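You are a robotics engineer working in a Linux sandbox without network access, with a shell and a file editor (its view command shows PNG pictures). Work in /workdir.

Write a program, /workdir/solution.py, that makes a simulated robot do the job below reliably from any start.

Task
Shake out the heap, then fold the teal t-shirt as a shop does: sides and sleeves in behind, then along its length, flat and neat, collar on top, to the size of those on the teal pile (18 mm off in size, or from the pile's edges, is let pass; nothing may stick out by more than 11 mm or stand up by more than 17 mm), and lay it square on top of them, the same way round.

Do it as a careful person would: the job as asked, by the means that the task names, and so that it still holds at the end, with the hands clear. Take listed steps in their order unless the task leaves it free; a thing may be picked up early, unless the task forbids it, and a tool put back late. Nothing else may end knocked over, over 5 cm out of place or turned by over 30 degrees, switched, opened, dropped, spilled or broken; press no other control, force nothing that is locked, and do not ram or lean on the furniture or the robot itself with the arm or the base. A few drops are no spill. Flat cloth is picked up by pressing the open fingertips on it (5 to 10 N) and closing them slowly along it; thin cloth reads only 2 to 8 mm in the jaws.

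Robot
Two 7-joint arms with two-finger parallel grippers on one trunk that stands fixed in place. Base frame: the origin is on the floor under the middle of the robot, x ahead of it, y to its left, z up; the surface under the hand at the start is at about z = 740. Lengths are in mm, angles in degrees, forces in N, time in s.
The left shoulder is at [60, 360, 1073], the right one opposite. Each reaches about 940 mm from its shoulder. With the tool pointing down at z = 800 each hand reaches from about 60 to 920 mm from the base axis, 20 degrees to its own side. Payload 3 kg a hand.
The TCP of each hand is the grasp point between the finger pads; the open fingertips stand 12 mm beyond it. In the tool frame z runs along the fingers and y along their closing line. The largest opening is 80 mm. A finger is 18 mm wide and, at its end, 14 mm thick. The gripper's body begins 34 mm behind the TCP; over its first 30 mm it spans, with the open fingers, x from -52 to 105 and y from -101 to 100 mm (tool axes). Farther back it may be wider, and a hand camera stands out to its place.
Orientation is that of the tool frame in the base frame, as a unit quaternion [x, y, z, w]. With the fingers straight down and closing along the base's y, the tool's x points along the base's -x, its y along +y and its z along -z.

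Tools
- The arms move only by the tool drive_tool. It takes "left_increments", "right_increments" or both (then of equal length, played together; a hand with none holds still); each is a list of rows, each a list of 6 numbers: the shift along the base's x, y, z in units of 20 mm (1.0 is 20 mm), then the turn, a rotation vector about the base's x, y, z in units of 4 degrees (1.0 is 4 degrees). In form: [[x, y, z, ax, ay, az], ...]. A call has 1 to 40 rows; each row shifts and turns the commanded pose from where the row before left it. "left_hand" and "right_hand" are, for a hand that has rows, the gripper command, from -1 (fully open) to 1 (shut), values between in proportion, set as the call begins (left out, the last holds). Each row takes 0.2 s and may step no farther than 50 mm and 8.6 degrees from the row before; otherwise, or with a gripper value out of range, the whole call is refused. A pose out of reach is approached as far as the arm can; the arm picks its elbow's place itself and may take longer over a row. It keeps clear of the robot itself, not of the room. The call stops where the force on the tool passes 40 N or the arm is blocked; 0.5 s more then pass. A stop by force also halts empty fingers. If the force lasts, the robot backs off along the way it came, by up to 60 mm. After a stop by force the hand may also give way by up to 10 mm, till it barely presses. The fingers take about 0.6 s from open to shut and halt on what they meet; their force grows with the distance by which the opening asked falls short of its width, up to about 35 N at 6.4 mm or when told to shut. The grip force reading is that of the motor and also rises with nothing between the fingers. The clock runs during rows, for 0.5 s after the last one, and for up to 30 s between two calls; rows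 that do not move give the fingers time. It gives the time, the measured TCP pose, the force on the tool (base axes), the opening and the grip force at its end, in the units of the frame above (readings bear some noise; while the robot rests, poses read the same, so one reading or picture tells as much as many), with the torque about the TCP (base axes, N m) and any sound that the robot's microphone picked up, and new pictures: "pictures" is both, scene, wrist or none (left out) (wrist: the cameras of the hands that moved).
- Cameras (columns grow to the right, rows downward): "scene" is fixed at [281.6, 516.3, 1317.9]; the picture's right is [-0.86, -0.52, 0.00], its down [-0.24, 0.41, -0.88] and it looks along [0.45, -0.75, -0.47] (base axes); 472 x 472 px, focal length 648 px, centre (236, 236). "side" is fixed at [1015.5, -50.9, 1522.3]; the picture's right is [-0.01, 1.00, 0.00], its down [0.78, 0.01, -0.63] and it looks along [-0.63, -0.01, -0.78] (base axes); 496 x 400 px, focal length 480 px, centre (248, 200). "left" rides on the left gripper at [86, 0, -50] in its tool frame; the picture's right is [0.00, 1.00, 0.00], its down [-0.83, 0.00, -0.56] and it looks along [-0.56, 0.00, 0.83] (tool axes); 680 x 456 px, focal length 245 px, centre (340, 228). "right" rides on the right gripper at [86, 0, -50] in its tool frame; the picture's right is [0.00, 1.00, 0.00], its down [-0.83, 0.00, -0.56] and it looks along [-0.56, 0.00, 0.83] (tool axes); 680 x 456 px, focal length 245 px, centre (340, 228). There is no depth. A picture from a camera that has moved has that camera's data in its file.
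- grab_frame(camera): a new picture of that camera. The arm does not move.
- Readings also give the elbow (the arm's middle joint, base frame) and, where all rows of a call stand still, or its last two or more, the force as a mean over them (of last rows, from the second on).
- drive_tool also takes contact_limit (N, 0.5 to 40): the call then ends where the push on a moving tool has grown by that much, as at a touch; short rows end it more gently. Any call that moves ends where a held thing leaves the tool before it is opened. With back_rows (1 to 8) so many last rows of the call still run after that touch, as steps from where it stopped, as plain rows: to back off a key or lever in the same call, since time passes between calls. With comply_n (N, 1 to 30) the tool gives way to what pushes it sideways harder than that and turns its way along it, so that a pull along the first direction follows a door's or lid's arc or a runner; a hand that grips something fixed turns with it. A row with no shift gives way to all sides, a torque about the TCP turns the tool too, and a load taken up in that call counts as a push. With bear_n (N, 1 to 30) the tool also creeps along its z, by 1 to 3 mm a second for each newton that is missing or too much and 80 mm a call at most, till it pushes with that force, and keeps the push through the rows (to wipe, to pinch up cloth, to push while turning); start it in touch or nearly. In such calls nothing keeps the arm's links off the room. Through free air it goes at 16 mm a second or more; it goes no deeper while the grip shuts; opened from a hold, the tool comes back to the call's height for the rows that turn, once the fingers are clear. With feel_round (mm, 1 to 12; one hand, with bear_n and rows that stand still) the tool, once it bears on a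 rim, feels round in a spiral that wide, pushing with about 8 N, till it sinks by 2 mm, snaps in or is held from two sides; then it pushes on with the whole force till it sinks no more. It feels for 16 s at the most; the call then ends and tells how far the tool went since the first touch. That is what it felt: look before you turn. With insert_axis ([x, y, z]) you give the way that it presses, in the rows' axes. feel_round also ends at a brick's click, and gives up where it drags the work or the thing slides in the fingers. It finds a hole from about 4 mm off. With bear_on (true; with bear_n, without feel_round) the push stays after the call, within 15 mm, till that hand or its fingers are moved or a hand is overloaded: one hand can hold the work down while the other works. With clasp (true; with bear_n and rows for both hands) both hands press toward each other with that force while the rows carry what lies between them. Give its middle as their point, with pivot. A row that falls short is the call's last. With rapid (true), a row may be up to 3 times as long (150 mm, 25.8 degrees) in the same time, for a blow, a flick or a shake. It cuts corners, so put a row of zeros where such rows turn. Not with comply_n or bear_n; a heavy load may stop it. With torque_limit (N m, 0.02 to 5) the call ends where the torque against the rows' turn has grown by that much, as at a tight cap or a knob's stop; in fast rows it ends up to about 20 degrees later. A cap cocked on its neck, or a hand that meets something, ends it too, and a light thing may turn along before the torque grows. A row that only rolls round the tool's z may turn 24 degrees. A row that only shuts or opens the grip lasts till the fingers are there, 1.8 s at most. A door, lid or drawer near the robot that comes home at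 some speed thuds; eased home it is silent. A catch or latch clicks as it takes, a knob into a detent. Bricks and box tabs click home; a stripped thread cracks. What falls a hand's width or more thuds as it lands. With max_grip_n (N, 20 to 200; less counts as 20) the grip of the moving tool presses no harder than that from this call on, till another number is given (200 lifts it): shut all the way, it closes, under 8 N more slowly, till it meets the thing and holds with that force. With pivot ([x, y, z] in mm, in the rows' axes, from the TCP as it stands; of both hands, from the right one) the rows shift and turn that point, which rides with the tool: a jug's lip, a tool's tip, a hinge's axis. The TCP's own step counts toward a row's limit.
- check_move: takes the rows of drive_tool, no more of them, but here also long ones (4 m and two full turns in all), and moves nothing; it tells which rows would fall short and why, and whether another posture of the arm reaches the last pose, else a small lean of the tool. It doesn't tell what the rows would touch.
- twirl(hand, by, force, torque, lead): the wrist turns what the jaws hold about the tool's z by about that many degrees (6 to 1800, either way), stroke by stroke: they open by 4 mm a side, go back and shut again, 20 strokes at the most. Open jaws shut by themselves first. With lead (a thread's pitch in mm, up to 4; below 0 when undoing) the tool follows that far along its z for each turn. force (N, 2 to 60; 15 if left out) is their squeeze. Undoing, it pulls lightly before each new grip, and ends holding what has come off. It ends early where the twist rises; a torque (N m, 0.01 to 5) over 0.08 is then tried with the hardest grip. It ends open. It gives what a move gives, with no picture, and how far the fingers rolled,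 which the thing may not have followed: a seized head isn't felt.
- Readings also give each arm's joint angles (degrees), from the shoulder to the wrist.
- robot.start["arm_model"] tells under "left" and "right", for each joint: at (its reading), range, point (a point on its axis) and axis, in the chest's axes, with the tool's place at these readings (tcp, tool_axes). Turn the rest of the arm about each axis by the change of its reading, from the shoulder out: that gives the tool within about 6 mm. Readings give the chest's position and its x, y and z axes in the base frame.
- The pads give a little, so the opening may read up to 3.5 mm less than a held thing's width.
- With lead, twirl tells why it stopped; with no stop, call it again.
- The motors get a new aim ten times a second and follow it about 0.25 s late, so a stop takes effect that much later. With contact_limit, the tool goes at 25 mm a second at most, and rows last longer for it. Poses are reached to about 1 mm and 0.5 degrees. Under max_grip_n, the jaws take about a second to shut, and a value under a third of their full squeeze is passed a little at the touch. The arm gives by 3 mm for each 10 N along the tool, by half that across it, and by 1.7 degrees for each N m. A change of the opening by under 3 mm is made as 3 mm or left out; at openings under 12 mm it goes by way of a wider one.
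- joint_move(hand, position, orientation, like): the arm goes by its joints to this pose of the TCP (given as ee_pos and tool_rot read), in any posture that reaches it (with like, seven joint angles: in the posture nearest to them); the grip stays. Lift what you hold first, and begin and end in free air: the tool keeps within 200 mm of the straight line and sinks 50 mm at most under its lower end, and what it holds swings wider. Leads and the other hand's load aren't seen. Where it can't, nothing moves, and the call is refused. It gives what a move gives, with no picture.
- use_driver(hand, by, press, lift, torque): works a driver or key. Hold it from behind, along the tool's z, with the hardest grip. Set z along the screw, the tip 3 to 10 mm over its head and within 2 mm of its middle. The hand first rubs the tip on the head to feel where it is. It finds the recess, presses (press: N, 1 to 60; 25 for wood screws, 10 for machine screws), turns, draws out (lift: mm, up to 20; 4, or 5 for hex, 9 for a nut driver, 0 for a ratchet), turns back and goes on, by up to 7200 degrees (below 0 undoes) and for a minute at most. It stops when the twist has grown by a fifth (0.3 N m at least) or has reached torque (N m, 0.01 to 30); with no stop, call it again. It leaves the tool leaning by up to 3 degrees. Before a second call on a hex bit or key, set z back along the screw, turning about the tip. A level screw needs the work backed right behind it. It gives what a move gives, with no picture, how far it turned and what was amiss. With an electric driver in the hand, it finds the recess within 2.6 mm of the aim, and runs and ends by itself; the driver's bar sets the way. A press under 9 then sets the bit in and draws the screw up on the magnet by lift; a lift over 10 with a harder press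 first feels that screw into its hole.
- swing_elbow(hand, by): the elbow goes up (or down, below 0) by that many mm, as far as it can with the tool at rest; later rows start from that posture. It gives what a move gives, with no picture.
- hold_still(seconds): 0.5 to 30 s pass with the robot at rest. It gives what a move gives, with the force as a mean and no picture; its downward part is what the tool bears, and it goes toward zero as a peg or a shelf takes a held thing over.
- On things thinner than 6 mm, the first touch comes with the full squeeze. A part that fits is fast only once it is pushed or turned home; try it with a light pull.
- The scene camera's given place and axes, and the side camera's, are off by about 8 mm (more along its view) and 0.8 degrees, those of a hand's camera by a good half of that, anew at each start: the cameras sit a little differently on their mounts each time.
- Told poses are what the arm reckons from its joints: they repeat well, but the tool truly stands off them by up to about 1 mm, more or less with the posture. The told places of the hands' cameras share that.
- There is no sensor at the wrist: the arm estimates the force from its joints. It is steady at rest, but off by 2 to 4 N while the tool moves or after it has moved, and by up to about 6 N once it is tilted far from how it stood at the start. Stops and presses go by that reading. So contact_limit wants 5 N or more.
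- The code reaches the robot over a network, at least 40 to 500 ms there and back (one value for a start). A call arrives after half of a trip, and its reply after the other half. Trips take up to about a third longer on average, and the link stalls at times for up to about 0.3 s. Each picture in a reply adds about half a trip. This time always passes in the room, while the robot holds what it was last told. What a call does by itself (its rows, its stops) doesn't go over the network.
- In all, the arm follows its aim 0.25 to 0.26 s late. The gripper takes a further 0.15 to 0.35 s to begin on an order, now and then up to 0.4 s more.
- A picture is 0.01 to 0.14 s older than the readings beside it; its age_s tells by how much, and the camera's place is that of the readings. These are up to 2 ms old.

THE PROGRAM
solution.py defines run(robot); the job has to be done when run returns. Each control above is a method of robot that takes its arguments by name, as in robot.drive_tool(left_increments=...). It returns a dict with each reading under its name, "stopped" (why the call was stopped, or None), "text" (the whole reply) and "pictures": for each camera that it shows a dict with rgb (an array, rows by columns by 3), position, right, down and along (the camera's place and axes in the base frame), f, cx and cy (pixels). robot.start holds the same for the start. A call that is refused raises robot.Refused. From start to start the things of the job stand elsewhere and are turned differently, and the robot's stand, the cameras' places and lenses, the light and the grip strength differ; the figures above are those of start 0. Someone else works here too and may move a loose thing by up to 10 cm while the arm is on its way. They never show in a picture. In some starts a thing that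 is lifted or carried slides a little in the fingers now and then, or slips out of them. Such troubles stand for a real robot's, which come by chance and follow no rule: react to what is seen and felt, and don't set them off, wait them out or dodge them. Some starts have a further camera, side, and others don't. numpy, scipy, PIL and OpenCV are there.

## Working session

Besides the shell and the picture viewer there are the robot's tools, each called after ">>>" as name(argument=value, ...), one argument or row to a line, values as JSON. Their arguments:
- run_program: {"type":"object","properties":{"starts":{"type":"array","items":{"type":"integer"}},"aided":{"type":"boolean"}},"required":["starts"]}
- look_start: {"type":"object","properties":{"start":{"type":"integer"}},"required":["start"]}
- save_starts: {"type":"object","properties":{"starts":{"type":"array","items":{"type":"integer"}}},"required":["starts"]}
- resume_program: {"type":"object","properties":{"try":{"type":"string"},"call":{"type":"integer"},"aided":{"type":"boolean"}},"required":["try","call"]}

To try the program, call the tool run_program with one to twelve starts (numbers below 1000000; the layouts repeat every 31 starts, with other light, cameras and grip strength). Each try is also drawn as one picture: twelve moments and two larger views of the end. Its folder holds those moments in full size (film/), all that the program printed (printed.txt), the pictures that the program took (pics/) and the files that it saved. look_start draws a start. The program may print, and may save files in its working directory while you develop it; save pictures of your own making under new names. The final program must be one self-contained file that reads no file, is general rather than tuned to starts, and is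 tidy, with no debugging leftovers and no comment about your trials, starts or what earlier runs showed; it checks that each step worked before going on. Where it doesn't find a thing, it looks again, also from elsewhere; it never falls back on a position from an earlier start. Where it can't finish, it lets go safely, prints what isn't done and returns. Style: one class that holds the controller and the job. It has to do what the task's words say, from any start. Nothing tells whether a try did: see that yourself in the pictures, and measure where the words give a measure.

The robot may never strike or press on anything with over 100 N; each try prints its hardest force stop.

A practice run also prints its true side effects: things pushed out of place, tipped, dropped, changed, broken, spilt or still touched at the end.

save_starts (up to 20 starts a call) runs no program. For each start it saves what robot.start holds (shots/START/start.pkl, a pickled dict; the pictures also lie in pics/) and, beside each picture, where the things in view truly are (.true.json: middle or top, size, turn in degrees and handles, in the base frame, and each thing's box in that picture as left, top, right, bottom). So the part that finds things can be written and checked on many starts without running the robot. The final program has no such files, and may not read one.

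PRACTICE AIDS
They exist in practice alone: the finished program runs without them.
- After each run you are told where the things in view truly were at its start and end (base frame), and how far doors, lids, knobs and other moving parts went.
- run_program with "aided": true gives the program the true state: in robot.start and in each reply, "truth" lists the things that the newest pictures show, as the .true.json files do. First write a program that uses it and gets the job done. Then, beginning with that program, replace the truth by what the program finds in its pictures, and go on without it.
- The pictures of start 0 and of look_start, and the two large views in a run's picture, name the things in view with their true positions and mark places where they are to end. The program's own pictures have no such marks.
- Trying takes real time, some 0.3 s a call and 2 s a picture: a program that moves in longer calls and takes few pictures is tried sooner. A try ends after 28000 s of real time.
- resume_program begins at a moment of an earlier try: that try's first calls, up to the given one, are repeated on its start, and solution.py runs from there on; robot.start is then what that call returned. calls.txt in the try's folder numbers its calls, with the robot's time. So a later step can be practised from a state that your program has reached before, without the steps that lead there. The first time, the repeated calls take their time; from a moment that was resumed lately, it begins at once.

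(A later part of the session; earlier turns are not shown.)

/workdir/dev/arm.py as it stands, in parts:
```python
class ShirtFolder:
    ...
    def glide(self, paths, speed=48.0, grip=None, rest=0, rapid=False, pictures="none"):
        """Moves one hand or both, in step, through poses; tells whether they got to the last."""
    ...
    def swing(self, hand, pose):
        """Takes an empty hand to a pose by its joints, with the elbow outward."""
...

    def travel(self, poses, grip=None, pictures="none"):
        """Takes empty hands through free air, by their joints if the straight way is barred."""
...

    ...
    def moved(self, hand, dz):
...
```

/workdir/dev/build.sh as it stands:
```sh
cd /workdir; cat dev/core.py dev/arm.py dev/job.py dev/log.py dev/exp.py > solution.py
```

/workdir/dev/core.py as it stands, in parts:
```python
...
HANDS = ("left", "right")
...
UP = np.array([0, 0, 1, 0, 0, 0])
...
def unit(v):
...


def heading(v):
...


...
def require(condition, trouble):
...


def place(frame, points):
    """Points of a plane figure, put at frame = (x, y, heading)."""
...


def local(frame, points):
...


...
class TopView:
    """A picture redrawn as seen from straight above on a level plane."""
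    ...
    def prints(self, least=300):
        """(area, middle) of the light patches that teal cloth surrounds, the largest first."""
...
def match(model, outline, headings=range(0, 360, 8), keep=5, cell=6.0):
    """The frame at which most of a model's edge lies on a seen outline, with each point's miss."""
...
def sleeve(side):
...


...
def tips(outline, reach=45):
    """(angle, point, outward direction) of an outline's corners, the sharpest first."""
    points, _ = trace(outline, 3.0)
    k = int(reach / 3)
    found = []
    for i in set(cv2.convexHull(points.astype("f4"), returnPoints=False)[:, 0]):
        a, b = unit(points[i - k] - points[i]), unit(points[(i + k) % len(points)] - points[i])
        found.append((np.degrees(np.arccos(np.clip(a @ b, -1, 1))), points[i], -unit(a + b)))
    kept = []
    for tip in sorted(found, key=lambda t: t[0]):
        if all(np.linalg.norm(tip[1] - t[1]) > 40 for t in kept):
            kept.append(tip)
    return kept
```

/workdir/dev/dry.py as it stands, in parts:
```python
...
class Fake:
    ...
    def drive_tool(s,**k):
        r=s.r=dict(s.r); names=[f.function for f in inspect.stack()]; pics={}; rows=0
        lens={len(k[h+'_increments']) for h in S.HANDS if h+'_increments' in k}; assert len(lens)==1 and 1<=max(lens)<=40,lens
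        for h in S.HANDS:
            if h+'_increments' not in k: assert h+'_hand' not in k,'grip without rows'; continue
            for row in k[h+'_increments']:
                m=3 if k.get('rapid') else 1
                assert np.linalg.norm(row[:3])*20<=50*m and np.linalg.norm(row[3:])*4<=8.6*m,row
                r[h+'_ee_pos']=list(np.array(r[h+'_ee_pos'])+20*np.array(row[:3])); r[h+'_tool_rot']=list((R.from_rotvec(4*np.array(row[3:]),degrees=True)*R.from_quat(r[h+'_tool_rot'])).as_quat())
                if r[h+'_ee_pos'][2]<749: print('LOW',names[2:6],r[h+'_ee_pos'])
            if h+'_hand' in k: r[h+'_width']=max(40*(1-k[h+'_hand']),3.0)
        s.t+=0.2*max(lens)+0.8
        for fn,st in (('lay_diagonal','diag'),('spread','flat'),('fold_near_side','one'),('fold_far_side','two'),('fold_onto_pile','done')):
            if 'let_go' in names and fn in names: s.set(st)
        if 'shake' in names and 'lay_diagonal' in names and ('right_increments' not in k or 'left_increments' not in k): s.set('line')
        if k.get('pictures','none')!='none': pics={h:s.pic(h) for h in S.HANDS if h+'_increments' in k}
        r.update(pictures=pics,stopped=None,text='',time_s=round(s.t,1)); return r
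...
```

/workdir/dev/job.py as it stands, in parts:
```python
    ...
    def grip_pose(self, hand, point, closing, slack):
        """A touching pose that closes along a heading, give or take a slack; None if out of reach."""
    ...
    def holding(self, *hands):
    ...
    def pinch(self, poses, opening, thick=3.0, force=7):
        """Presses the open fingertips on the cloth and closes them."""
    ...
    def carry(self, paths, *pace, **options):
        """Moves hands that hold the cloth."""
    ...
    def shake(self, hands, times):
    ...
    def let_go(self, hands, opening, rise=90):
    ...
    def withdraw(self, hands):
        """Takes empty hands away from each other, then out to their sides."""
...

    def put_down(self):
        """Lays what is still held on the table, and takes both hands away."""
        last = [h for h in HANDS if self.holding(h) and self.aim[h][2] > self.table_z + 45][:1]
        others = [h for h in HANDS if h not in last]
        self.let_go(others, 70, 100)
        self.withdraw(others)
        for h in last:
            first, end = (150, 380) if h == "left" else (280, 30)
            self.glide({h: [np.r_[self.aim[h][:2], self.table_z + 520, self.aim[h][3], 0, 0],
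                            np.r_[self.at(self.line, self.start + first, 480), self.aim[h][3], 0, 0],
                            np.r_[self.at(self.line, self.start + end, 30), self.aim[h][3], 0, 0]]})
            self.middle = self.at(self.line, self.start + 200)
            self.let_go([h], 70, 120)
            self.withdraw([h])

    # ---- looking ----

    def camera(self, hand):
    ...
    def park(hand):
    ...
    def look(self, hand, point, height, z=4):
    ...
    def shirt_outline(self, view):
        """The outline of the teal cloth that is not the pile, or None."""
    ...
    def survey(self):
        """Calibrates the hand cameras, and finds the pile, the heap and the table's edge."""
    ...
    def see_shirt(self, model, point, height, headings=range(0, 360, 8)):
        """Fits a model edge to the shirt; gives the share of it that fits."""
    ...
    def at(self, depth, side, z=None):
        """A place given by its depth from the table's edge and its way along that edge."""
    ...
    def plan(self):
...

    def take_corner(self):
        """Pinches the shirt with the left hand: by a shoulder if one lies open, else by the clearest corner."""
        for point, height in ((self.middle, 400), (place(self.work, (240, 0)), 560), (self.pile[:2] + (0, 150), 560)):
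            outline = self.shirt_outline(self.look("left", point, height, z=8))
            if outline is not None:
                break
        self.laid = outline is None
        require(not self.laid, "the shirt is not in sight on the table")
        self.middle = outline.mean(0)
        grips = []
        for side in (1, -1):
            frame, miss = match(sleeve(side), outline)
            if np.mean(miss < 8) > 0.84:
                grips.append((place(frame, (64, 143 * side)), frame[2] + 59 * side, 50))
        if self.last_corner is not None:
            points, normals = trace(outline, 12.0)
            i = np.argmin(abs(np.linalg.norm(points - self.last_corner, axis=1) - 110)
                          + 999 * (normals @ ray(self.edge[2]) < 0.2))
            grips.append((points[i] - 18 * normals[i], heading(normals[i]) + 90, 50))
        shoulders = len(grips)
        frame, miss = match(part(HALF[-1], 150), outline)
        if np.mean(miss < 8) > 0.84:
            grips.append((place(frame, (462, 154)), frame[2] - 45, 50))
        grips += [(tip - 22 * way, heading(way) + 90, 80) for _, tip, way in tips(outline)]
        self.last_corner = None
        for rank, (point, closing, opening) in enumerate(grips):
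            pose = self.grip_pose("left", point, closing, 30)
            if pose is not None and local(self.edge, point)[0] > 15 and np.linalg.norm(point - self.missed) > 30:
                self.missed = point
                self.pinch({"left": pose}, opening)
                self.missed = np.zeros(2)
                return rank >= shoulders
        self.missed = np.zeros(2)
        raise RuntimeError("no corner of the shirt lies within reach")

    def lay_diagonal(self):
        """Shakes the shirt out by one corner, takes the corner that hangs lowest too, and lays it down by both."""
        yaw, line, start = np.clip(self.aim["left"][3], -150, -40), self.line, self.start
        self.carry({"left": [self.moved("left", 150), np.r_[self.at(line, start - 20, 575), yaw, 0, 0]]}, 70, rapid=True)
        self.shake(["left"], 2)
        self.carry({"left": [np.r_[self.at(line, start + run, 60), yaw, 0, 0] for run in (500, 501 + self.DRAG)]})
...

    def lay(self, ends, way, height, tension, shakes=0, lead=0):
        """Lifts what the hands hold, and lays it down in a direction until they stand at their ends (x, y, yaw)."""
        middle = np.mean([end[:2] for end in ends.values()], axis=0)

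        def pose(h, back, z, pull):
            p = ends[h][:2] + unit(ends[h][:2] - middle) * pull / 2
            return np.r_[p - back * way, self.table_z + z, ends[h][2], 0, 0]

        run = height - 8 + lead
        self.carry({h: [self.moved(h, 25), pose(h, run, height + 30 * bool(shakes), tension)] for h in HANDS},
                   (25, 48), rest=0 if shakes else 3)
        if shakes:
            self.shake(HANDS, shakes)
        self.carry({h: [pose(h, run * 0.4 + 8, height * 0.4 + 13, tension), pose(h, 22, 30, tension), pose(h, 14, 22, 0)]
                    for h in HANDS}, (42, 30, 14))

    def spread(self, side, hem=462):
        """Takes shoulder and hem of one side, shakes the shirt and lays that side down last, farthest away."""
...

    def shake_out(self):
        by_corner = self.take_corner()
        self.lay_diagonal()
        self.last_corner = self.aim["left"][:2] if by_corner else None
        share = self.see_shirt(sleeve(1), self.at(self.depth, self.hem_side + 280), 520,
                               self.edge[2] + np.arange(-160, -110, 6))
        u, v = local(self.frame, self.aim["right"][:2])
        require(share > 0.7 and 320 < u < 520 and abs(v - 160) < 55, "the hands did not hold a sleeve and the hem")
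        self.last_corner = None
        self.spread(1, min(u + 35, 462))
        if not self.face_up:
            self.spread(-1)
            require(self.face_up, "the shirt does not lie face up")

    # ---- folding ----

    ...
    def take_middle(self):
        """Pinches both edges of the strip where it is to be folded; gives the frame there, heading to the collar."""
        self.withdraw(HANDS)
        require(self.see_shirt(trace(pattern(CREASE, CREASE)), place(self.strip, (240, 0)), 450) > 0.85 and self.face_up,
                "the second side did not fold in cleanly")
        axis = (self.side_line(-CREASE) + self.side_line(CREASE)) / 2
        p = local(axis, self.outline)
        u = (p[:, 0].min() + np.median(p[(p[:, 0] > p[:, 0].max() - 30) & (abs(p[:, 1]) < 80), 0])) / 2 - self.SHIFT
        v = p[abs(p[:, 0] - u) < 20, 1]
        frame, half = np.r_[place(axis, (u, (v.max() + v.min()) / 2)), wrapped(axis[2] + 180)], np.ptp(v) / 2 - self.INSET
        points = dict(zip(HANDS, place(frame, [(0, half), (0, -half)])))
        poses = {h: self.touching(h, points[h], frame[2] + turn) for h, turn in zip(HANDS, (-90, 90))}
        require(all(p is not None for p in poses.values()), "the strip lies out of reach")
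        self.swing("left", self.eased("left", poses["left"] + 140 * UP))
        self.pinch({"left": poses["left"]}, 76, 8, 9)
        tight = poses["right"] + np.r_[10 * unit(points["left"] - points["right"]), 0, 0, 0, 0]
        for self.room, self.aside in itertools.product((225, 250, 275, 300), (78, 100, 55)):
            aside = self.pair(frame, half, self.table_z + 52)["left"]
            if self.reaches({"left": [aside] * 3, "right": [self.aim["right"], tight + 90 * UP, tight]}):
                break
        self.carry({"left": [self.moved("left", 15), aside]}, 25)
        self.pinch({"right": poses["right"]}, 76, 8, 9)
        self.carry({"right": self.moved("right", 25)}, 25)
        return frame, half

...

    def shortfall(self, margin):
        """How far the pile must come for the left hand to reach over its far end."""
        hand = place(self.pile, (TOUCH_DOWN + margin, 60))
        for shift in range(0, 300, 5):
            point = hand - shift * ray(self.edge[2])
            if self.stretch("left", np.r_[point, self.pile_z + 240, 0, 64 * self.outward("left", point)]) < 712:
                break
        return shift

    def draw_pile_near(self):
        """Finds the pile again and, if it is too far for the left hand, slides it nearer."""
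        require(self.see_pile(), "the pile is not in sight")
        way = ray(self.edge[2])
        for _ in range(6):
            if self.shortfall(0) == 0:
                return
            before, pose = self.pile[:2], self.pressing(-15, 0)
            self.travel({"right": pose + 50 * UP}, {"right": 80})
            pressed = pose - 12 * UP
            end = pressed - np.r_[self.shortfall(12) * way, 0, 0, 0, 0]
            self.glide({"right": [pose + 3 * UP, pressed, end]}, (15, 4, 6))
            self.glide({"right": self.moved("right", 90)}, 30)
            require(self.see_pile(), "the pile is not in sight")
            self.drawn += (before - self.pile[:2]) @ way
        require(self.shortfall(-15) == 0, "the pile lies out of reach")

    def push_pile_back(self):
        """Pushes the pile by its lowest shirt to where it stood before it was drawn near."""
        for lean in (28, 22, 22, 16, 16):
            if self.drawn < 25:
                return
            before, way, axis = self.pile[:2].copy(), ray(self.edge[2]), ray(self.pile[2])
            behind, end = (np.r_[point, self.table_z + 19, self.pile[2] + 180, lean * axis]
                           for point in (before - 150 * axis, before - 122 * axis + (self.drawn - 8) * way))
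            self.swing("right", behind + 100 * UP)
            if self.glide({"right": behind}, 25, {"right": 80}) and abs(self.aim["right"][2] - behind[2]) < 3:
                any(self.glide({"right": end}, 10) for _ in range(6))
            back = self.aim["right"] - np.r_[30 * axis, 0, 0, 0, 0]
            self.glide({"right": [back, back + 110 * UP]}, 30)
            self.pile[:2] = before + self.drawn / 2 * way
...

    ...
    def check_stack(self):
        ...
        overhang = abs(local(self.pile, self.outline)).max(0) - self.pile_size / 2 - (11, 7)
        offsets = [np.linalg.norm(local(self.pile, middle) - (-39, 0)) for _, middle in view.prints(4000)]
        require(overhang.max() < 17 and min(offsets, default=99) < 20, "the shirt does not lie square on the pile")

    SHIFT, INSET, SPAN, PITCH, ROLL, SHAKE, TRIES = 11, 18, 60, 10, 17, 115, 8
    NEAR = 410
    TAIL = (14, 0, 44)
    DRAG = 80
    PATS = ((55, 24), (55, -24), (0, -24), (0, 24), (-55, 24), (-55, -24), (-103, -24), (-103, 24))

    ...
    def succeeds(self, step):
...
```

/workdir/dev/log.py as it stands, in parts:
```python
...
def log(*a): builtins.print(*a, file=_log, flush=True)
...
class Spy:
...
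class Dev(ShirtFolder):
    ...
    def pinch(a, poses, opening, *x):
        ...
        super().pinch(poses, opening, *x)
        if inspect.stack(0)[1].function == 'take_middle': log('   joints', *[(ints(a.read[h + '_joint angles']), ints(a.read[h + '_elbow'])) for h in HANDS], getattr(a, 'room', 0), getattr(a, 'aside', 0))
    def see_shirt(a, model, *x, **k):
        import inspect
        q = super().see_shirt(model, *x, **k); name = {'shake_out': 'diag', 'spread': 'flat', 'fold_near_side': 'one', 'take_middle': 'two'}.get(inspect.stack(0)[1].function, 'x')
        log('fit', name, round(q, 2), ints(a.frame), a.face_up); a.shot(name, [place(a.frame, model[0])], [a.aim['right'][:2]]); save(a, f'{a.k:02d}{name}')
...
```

```bash
cd /workdir && cp dev/job.py dev/job_039.py && python3 - <<'EOF'
s=open('dev/job.py').read()
def rep(a,b):
    global s
    assert s.count(a)==1,(a,s.count(a))
    s=s.replace(a,b)
def block(start,end,new):
    global s
    i=s.index(start); j=s.index(end,i); s=s[:i]+new+s[j:]
block('    def put_down(self):','    # ---- looking ----','''    def lay_out(self, hand):
        """Lets the shirt hang from one hand, and lays it along the table with the held corner last."""
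        first, end = (150, 380) if hand == "left" else (420, 60)
        yaw = self.aim[hand][3]
        self.glide({hand: [np.r_[self.aim[hand][:2], self.table_z + 520, yaw, 0, 0],
                           np.r_[self.at(self.line, self.start + first, 480), yaw, 0, 0],
                           np.r_[self.at(self.line, self.start + end, 25), yaw, 0, 0]]})
        self.middle, self.last_corner = self.at(self.line, self.start + 220), self.aim[hand][:2]
        self.let_go([hand], 70, 120)
        self.withdraw([hand])

    def put_down(self):
        """Lays what is still held on the table, and takes both hands away."""
        laden = [h for h in HANDS if self.holding(h) and self.aim[h][2] > self.table_z + 45][:1]
        others = [h for h in HANDS if h not in laden]
        self.let_go(others, 70, 100)
        self.withdraw(others)
        for hand in laden:
            self.lay_out(hand)

''')
block('    def take_corner(self):','    def lay(self, ends','''    def take_corner(self):
        """Pinches the shirt with the left hand by a sleeve's tip, the corner laid down last or the sharpest one."""
        for point, height in ((self.middle, 400), (place(self.work, (240, 0)), 560), (self.pile[:2] + (0, 150), 560)):
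            outline = self.shirt_outline(self.look("left", point, height, z=8))
            if outline is not None:
                break
        self.laid = outline is None
        require(not self.laid, "the shirt is not in sight on the table")
        self.middle = outline.mean(0)
        corners = tips(outline)
        grips = [(tip - 22 * way, heading(way) + 90, 80) for tip, way in corners]
        if self.last_corner is not None:
            tip, way = min(corners, key=lambda corner: np.linalg.norm(corner[0] - self.last_corner))
            grips.insert(0, (tip - 14 * way, heading(way), 44))
        for side in (1, -1):
            frame, miss = match(sleeve(side), outline)
            if np.mean(miss < 8) > 0.84:
                grips.insert(0, (place(frame, (123, 250 * side)), frame[2] + 104 * side, 44))
        missed, self.missed, self.last_corner = self.missed, np.zeros(2), None
        for point, closing, opening in grips:
            pose = self.grip_pose("left", point, closing, 30)
            if pose is not None and local(self.edge, point)[0] > 15 and np.linalg.norm(point - missed) > 30:
                self.missed = point
                self.pinch({"left": pose}, opening)
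                self.missed = np.zeros(2)
                return
        raise RuntimeError("no corner of the shirt lies within reach")

    def take_tail(self):
        """Shakes the shirt by the corner in the left hand, draws it along the table and takes its far end too."""
        yaw, line, start = np.clip(self.aim["left"][3], -150, -40), self.line, self.start
        self.carry({"left": [self.moved("left", 150), np.r_[self.at(line, start - 20, 575), yaw, 0, 0]]}, 70, rapid=True)
        self.shake(["left"], 2)
        self.carry({"left": [np.r_[self.at(line, start + run, 60), yaw, 0, 0] for run in (500, 581)]})
        outline = self.shirt_outline(self.look("right", self.at(line, start + 150), 330))
        require(outline is not None, "the shirt's tail is not in sight")
        self.middle = outline.mean(0)
        tip = outline[np.argmax(np.linalg.norm(outline - self.aim["left"][:2], axis=1))]
        way = unit(tip - outline[np.linalg.norm(outline - tip, axis=1) < 45].mean(0))
        require(np.linalg.norm(tip - self.aim["left"][:2]) > 200, "the shirt did not fall open")
        self.pinch({"right": self.grip_pose("right", tip - 14 * way, heading(way), 45)}, 44)

    def lay_diagonal(self, span, side):
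        """Shakes the shirt between both hands and lays it down, toward the robot (side 1) or away from it (-1)."""
        sides = {"right": self.hem_side + 10, "left": self.hem_side + 10 + span}
        first, end = (min(self.depth + 220, 850 - self.near), self.depth - 150)[::side]

        def pose(h, depth, z, slack=0):
            return np.r_[self.at(depth, sides[h] - (slack if h == "left" else 0), z), self.aim[h][3], 0, 0]

        self.carry({h: [self.moved(h, 90), pose(h, self.depth, 440)] for h in HANDS}, 60, rapid=True)
        self.shake(HANDS, 2)
        self.carry({h: [pose(h, first, 350), pose(h, end + 30 * side, 40), pose(h, end, 22, 15)] for h in HANDS})
        corner = self.aim["left"][:2]
        self.let_go(["left"], 70)
        return corner

''')
block('    def shake_out(self):','    # ---- folding ----','''    def open_shirt(self):
        """Lays the shirt down until a sleeve lies on top and the right hand has the hem of its side; spreads it."""
        span = min(np.linalg.norm(self.aim["left"][:2] - self.aim["right"][:2]) + 55, 490)
        for side in (1, -1):
            corner = self.lay_diagonal(span, side)
            share = self.see_shirt(sleeve(side), self.at(self.depth, self.hem_side + 280), 520,
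                                   self.edge[2] - 90 - side * np.arange(20, 70, 6))
            u, v = local(self.frame, self.aim["right"][:2])
            if share > 0.8 and 320 < u < 520 and abs(side * v - 160) < 55:
                return self.spread(side, min(u + 35, 462))
            if side == 1:
                self.pinch({"left": self.grip_pose("left", corner, self.edge[2] + 90, 90)}, 60)
        self.swing("left", self.park("left"))
        self.lay_out("right")
        raise RuntimeError("the hands did not hold a sleeve and the hem")

    def shake_out(self):
        self.take_corner()
        self.take_tail()
        self.open_shirt()
        if not self.face_up:
            self.spread(-1)
            require(self.face_up, "the shirt does not lie face up")

''')
rep('''        self.pinch({"right": poses["right"]}, 76, 8, 9)
''','''        self.travel({"right": poses["right"] + 110 * UP}, {"right": 76}, "wrist")
        outline = self.shirt_outline(TopView(self.camera("right"), self.table_z + 4, points["right"]))
        require(outline is not None, "the strip's far edge is not in sight")
        p = local(frame, outline)
        self.crept = p[abs(p[:, 0]) < 20, 1].min() + half + self.INSET
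        self.pinch({"right": poses["right"] + np.clip(self.crept, 0, 15) * inward}, 76, 8, 9)
''')
rep('''        tight = poses["right"] + np.r_[10 * unit(points["left"] - points["right"]), 0, 0, 0, 0]
''','''        inward = np.r_[unit(points["left"] - points["right"]), 0, 0, 0, 0]
        tight = poses["right"] + 18 * inward
''')
rep('''    def shortfall(self, margin):''','''    def shove(self, pose, speed):
        """Moves the right hand in touch with the pile, going on where a jolt has stopped it."""
        for _ in range(6):
            self.glide({"right": pose}, speed)
            if not self.read["stopped"]:
                return

    def shortfall(self, margin):''')
rep('''            pressed = pose - 12 * UP
            end = pressed - np.r_[self.shortfall(12) * way, 0, 0, 0, 0]
            self.glide({"right": [pose + 3 * UP, pressed, end]}, (15, 4, 6))
''','''            self.glide({"right": pose + 6 * UP}, 15)
            self.shove(pose - 12 * UP, 3)
            self.shove(pose - 12 * UP - np.r_[self.shortfall(12) * way, 0, 0, 0, 0], 6)
''')
rep('''any(self.glide({"right": end}, 10) for _ in range(6))''','''self.shove(end, 10)''')
rep("    TAIL = (14, 0, 44)\n    DRAG = 80\n","")
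rep('''        offsets = [np.linalg.norm(local(self.pile, middle) - (-39, 0)) for _, middle in view.prints(4000)]
        require(overhang.max() < 17 and min(offsets, default=99) < 20, "the shirt does not lie square on the pile")
''','''        offsets = [abs(local(self.pile, middle) - (-45, 0)) / (25, 19) for _, middle in view.prints(4000)]
        require(overhang.max() < 17 and any(offset.max() < 1 for offset in offsets),
                "the shirt does not lie square on the pile")
''')
open('dev/job.py','w').write(s)
c=open('dev/core.py').read()
c=c.replace('"""(angle, point, outward direction) of an outline\'s corners, the sharpest first."""','"""(point, outward direction) of an outline\'s corners, the sharpest first."""')
c=c.replace('''    for tip in sorted(found, key=lambda t: t[0]):
        if all(np.linalg.norm(tip[1] - t[1]) > 40 for t in kept):
            kept.append(tip)''','''    for _, tip, way in sorted(found, key=lambda t: t[0]):
        if all(np.linalg.norm(tip - other) > 40 for other, _ in kept):
            kept.append((tip, way))''')
open('dev/core.py','w').write(c)
l=open('dev/log.py').read()
l=l.replace("{'shake_out': 'diag',","{'open_shirt': 'diag',")
l=l.replace("getattr(a, 'room', 0), getattr(a, 'aside', 0))","getattr(a, 'room', 0), getattr(a, 'aside', 0), 'CREPT', round(getattr(a, 'crept', 0), 1))")
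open('dev/log.py','w').write(l)
d=open('dev/dry.py').read()
d=d.replace("'shake' in names and 'lay_diagonal' in names and","'shake' in names and 'take_tail' in names and")
open('dev/dry.py','w').write(d)
EOF
cat > dev/exp.py <<'EOF'
def run(robot):
    a = Dev(Spy(robot)); a.survey(); a.plan(); home = a.pile.copy()
    for d in (40, 100):
        d = min(d, local(a.edge, home[:2])[0] - 100)
        goal = a.pile[0] - d
        a.shortfall = lambda margin: max(0, int(a.pile[0] - goal + margin))
        log('DRAW', d, a.succeeds(a.draw_pile_near), a.pile - home)
        log('PUSH', a.succeeds(a.push_pile_back), a.pile - home, a.drawn)
EOF
sh dev/build.sh; cp dev/exp.py dev/exp_040.py; python3 -c "import solution"
```

```text
Traceback (most recent call last):
  File "<string>", line 1, in <module>
    import solution
  File "/workdir/solution.py", line 977, in <module>
    START = int(os.getcwd().split('start')[-1].split('_')[0])
ValueError: invalid literal for int() with base 10: '/workdir'
```

>>> run_program(
  starts=[99,6,37,68,13,14,19,12,5,15,11,2],
  aided=true,
)

```text
start 99: the program ran to its end; ended at 116 s after 71 calls; force stops 17, the hardest at 40 N; side effects: class pile was pushed out of place; picture: runs/040_start99/film.png
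truly, at the start (base frame, mm): teal t-shirt middle [644.0, -69.0, 770.0], its own corners (two of the hem, then the upper outer ends) [[572.0, -35.0, 742.0], [628.0, -95.0, 745.0], [617.0, -151.0, 741.0], [606.0, 29.0, 741.0]], the middle of its top edge [737.0, -112.0, 749.0], 18% lying open; folded teal t-shirt middle [586.0, -384.0, 771.0], turned -98.0 degrees; folded teal t-shirt middle [596.0, -388.0, 750.0], turned -101.0 degrees
truly, at the end (base frame, mm): teal t-shirt middle [644.0, -69.0, 770.0], its own corners (two of the hem, then the upper outer ends) [[572.0, -35.0, 742.0], [628.0, -95.0, 745.0], [617.0, -151.0, 741.0], [606.0, 29.0, 741.0]], the middle of its top edge [737.0, -112.0, 749.0], 18% lying open; folded teal t-shirt middle [531.0, -389.0, 771.0], turned -96.0 degrees; folded teal t-shirt middle [532.0, -393.0, 750.0], turned -99.0 degrees
Setback: it found no way there; nothing moved.
Setback: it found no way there; nothing moved.

start 6: the program ran to its end; ended at 116 s after 57 calls; force stops 5, the hardest at 40 N; side effects: none; picture: runs/040_start6/film.png
truly, at the start (base frame, mm): teal t-shirt middle [644.0, -69.0, 770.0], its own corners (two of the hem, then the upper outer ends) [[572.0, -35.0, 742.0], [628.0, -95.0, 745.0], [617.0, -151.0, 741.0], [606.0, 29.0, 741.0]], the middle of its top edge [737.0, -112.0, 749.0], 18% lying open; folded teal t-shirt middle [586.0, -384.0, 771.0], turned -98.0 degrees; folded teal t-shirt middle [596.0, -388.0, 750.0], turned -101.0 degrees
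truly, at the end (base frame, mm): teal t-shirt middle [644.0, -69.0, 770.0], its own corners (two of the hem, then the upper outer ends) [[572.0, -35.0, 742.0], [628.0, -95.0, 745.0], [617.0, -151.0, 741.0], [606.0, 29.0, 741.0]], the middle of its top edge [737.0, -112.0, 749.0], 18% lying open; folded teal t-shirt middle [585.0, -390.0, 771.0], turned -93.0 degrees; folded teal t-shirt middle [587.0, -391.0, 750.0], turned -96.0 degrees
Setback: it found no way there; nothing moved.

start 37: the program ran to its end; ended at 134 s after 63 calls; force stops 5, the hardest at 40 N; side effects: none; picture: runs/040_start37/film.png
truly, at the start (base frame, mm): teal t-shirt middle [644.0, -69.0, 770.0], its own corners (two of the hem, then the upper outer ends) [[572.0, -35.0, 742.0], [628.0, -95.0, 745.0], [617.0, -151.0, 741.0], [606.0, 29.0, 741.0]], the middle of its top edge [737.0, -112.0, 749.0], 18% lying open; folded teal t-shirt middle [586.0, -384.0, 771.0], turned -98.0 degrees; folded teal t-shirt middle [596.0, -388.0, 750.0], turned -101.0 degrees
truly, at the end (base frame, mm): teal t-shirt middle [644.0, -69.0, 770.0], its own corners (two of the hem, then the upper outer ends) [[572.0, -35.0, 742.0], [628.0, -95.0, 745.0], [617.0, -151.0, 741.0], [606.0, 29.0, 741.0]], the middle of its top edge [737.0, -112.0, 749.0], 18% lying open; folded teal t-shirt middle [586.0, -386.0, 771.0], turned -92.0 degrees; folded teal t-shirt middle [587.0, -386.0, 750.0], turned -95.0 degrees
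Setback: it found no way there; nothing moved.

start 68: the program ran to its end; ended at 75 s after 36 calls; force stops 3, the hardest at 40 N; side effects: class pile was pushed out of place; picture: runs/040_start68/film.png
truly, at the start (base frame, mm): teal t-shirt middle [644.0, -69.0, 770.0], its own corners (two of the hem, then the upper outer ends) [[572.0, -34.0, 742.0], [628.0, -95.0, 745.0], [617.0, -151.0, 741.0], [606.0, 29.0, 741.0]], the middle of its top edge [737.0, -111.0, 749.0], 18% lying open; folded teal t-shirt middle [587.0, -383.0, 771.0], turned -98.0 degrees; folded teal t-shirt middle [596.0, -388.0, 750.0], turned -101.0 degrees
truly, at the end (base frame, mm): teal t-shirt middle [644.0, -69.0, 770.0], its own corners (two of the hem, then the upper outer ends) [[572.0, -34.0, 742.0], [628.0, -95.0, 745.0], [617.0, -151.0, 741.0], [606.0, 29.0, 741.0]], the middle of its top edge [737.0, -111.0, 749.0], 18% lying open; folded teal t-shirt middle [448.0, -383.0, 771.0], turned -98.0 degrees; folded teal t-shirt middle [459.0, -388.0, 750.0], turned -101.0 degrees
Setback: it found no way there; nothing moved.
Setback: a hand found no way.

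start 13: the program ran to its end; ended at 75 s after 35 calls; force stops 0; side effects: none; picture: runs/040_start13/film.png
truly, at the start (base frame, mm): teal t-shirt middle [684.0, -28.0, 770.0], its own corners (two of the hem, then the upper outer ends) [[621.0, 22.0, 742.0], [662.0, -50.0, 745.0], [638.0, -102.0, 741.0], [669.0, 75.0, 741.0]], the middle of its top edge [764.0, -91.0, 749.0], 18% lying open; folded teal t-shirt middle [773.0, -313.0, 771.0], turned -98.0 degrees
truly, at the end (base frame, mm): teal t-shirt middle [684.0, -28.0, 770.0], its own corners (two of the hem, then the upper outer ends) [[621.0, 22.0, 742.0], [662.0, -50.0, 745.0], [638.0, -102.0, 741.0], [669.0, 75.0, 741.0]], the middle of its top edge [764.0, -91.0, 749.0], 18% lying open; folded teal t-shirt middle [767.0, -320.0, 771.0], turned -94.0 degrees; folded teal t-shirt middle [776.0, -322.0, 750.0], turned -97.0 degrees

start 14: the program ran to its end; ended at 71 s after 39 calls; force stops 0; side effects: none; picture: runs/040_start14/film.png
truly, at the start (base frame, mm): teal t-shirt middle [678.0, -37.0, 770.0], its own corners (two of the hem, then the upper outer ends) [[605.0, -5.0, 742.0], [663.0, -64.0, 745.0], [653.0, -120.0, 741.0], [638.0, 60.0, 741.0]], the middle of its top edge [772.0, -77.0, 749.0], 18% lying open; folded teal t-shirt middle [720.0, -341.0, 771.0], turned -89.0 degrees; folded teal t-shirt middle [728.0, -337.0, 750.0], turned -92.0 degrees
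truly, at the end (base frame, mm): teal t-shirt middle [678.0, -37.0, 770.0], its own corners (two of the hem, then the upper outer ends) [[605.0, -5.0, 742.0], [663.0, -64.0, 745.0], [653.0, -120.0, 741.0], [638.0, 60.0, 741.0]], the middle of its top edge [772.0, -77.0, 749.0], 18% lying open; folded teal t-shirt middle [713.0, -338.0, 771.0], turned -87.0 degrees; folded teal t-shirt middle [723.0, -332.0, 750.0], turned -89.0 degrees

start 19: the program ran to its end; ended at 77 s after 41 calls; force stops 8, the hardest at 40 N; side effects: class pile was pushed out of place; picture: runs/040_start19/film.png
truly, at the start (base frame, mm): teal t-shirt middle [673.0, -84.0, 770.0], its own corners (two of the hem, then the upper outer ends) [[597.0, -58.0, 742.0], [660.0, -112.0, 745.0], [655.0, -168.0, 741.0], [624.0, 9.0, 741.0]], the middle of its top edge [770.0, -115.0, 749.0], 18% lying open; folded teal t-shirt middle [592.0, -371.0, 771.0], turned -81.0 degrees; folded teal t-shirt middle [604.0, -359.0, 750.0], turned -84.0 degrees
truly, at the end (base frame, mm): teal t-shirt middle [673.0, -84.0, 770.0], its own corners (two of the hem, then the upper outer ends) [[597.0, -58.0, 742.0], [660.0, -112.0, 745.0], [655.0, -168.0, 741.0], [624.0, 9.0, 741.0]], the middle of its top edge [770.0, -115.0, 749.0], 18% lying open; folded teal t-shirt middle [457.0, -374.0, 771.0], turned -83.0 degrees; folded teal t-shirt middle [471.0, -363.0, 750.0], turned -85.0 degrees
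Setback: it found no way there; nothing moved.
Setback: it found no way there; nothing moved.

start 12: the program ran to its end; ended at 69 s after 31 calls; force stops 0; side effects: class pile was pushed out of place; picture: runs/040_start12/film.png
truly, at the start (base frame, mm): teal t-shirt middle [683.0, -41.0, 770.0], its own corners (two of the hem, then the upper outer ends) [[614.0, 1.0, 742.0], [663.0, -66.0, 745.0], [646.0, -120.0, 741.0], [655.0, 60.0, 741.0]], the middle of its top edge [770.0, -94.0, 749.0], 18% lying open; folded teal t-shirt middle [612.0, -330.0, 771.0], turned -83.0 degrees; folded teal t-shirt middle [624.0, -320.0, 750.0], turned -86.0 degrees
truly, at the end (base frame, mm): teal t-shirt middle [683.0, -41.0, 770.0], its own corners (two of the hem, then the upper outer ends) [[614.0, 1.0, 742.0], [663.0, -66.0, 745.0], [646.0, -120.0, 741.0], [655.0, 60.0, 741.0]], the middle of its top edge [770.0, -94.0, 749.0], 18% lying open; folded teal t-shirt middle [539.0, -327.0, 771.0], turned -83.0 degrees; folded teal t-shirt middle [552.0, -318.0, 750.0], turned -86.0 degrees
Setback: it found no way there; nothing moved.

start 5: the program ran to its end; ended at 59 s after 33 calls; force stops 2, the hardest at 40 N; side effects: class pile was pushed out of place; picture: runs/040_start5/film.png
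truly, at the start (base frame, mm): teal t-shirt middle [675.0, -41.0, 770.0], its own corners (two of the hem, then the upper outer ends) [[597.0, -21.0, 742.0], [665.0, -69.0, 745.0], [665.0, -126.0, 741.0], [619.0, 48.0, 741.0]], the middle of its top edge [775.0, -64.0, 749.0], 18% lying open; folded teal t-shirt middle [656.0, -280.0, 771.0], turned -100.0 degrees; folded teal t-shirt middle [665.0, -284.0, 750.0], turned -102.0 degrees
truly, at the end (base frame, mm): teal t-shirt middle [675.0, -41.0, 770.0], its own corners (two of the hem, then the upper outer ends) [[597.0, -21.0, 742.0], [665.0, -69.0, 745.0], [665.0, -126.0, 741.0], [619.0, 48.0, 741.0]], the middle of its top edge [775.0, -64.0, 749.0], 18% lying open; folded teal t-shirt middle [544.0, -281.0, 771.0], turned -97.0 degrees; folded teal t-shirt middle [553.0, -285.0, 750.0], turned -100.0 degrees
Setback: it found no way there; nothing moved.

start 15: the program ran to its end; ended at 57 s after 30 calls; force stops 3, the hardest at 40 N; side effects: class pile was pushed out of place; picture: runs/040_start15/film.png
truly, at the start (base frame, mm): teal t-shirt middle [546.0, -63.0, 770.0], its own corners (two of the hem, then the upper outer ends) [[474.0, -29.0, 742.0], [530.0, -89.0, 745.0], [519.0, -145.0, 741.0], [508.0, 35.0, 741.0]], the middle of its top edge [639.0, -105.0, 749.0], 17% lying open; folded teal t-shirt middle [582.0, -354.0, 771.0], turned -91.0 degrees; folded teal t-shirt middle [591.0, -352.0, 750.0], turned -94.0 degrees
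truly, at the end (base frame, mm): teal t-shirt middle [546.0, -63.0, 770.0], its own corners (two of the hem, then the upper outer ends) [[474.0, -29.0, 742.0], [530.0, -89.0, 745.0], [519.0, -145.0, 741.0], [508.0, 35.0, 741.0]], the middle of its top edge [639.0, -105.0, 749.0], 17% lying open; folded teal t-shirt middle [433.0, -355.0, 771.0], turned -91.0 degrees; folded teal t-shirt middle [443.0, -352.0, 750.0], turned -94.0 degrees
Setback: it found no way there; nothing moved.
Setback: it found no way there; nothing moved.

start 11: the program ran to its end; ended at 136 s after 58 calls; force stops 3, the hardest at 40 N; side effects: none; picture: runs/040_start11/film.png
truly, at the start (base frame, mm): teal t-shirt middle [660.0, 63.0, 770.0], its own corners (two of the hem, then the upper outer ends) [[579.0, 69.0, 742.0], [654.0, 33.0, 745.0], [664.0, -23.0, 741.0], [588.0, 141.0, 741.0]], the middle of its top edge [761.0, 58.0, 749.0], 18% lying open; folded teal t-shirt middle [680.0, -226.0, 771.0], turned -80.0 degrees; folded teal t-shirt middle [692.0, -214.0, 750.0], turned -83.0 degrees
truly, at the end (base frame, mm): teal t-shirt middle [660.0, 63.0, 770.0], its own corners (two of the hem, then the upper outer ends) [[579.0, 69.0, 742.0], [654.0, 33.0, 745.0], [664.0, -23.0, 741.0], [588.0, 141.0, 741.0]], the middle of its top edge [761.0, 58.0, 749.0], 18% lying open; folded teal t-shirt middle [673.0, -208.0, 771.0], turned -81.0 degrees; folded teal t-shirt middle [686.0, -198.0, 750.0], turned -84.0 degrees

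start 2: the program ran to its end; ended at 67 s after 38 calls; force stops 3, the hardest at 40 N; side effects: class pile was pushed out of place; picture: runs/040_start2/film.png
truly, at the start (base frame, mm): teal t-shirt middle [666.0, 5.0, 770.0], its own corners (two of the hem, then the upper outer ends) [[601.0, 53.0, 742.0], [645.0, -17.0, 745.0], [622.0, -70.0, 741.0], [648.0, 109.0, 741.0]], the middle of its top edge [748.0, -54.0, 749.0], 18% lying open; folded teal t-shirt middle [648.0, -283.0, 771.0], turned -81.0 degrees; folded teal t-shirt middle [660.0, -271.0, 750.0], turned -83.0 degrees
truly, at the end (base frame, mm): teal t-shirt middle [666.0, 5.0, 770.0], its own corners (two of the hem, then the upper outer ends) [[601.0, 53.0, 742.0], [645.0, -17.0, 745.0], [622.0, -70.0, 741.0], [648.0, 109.0, 741.0]], the middle of its top edge [748.0, -54.0, 749.0], 18% lying open; folded teal t-shirt middle [538.0, -277.0, 771.0], turned -80.0 degrees; folded teal t-shirt middle [550.0, -264.0, 750.0], turned -83.0 degrees
Setback: it found no way there; nothing moved.
```

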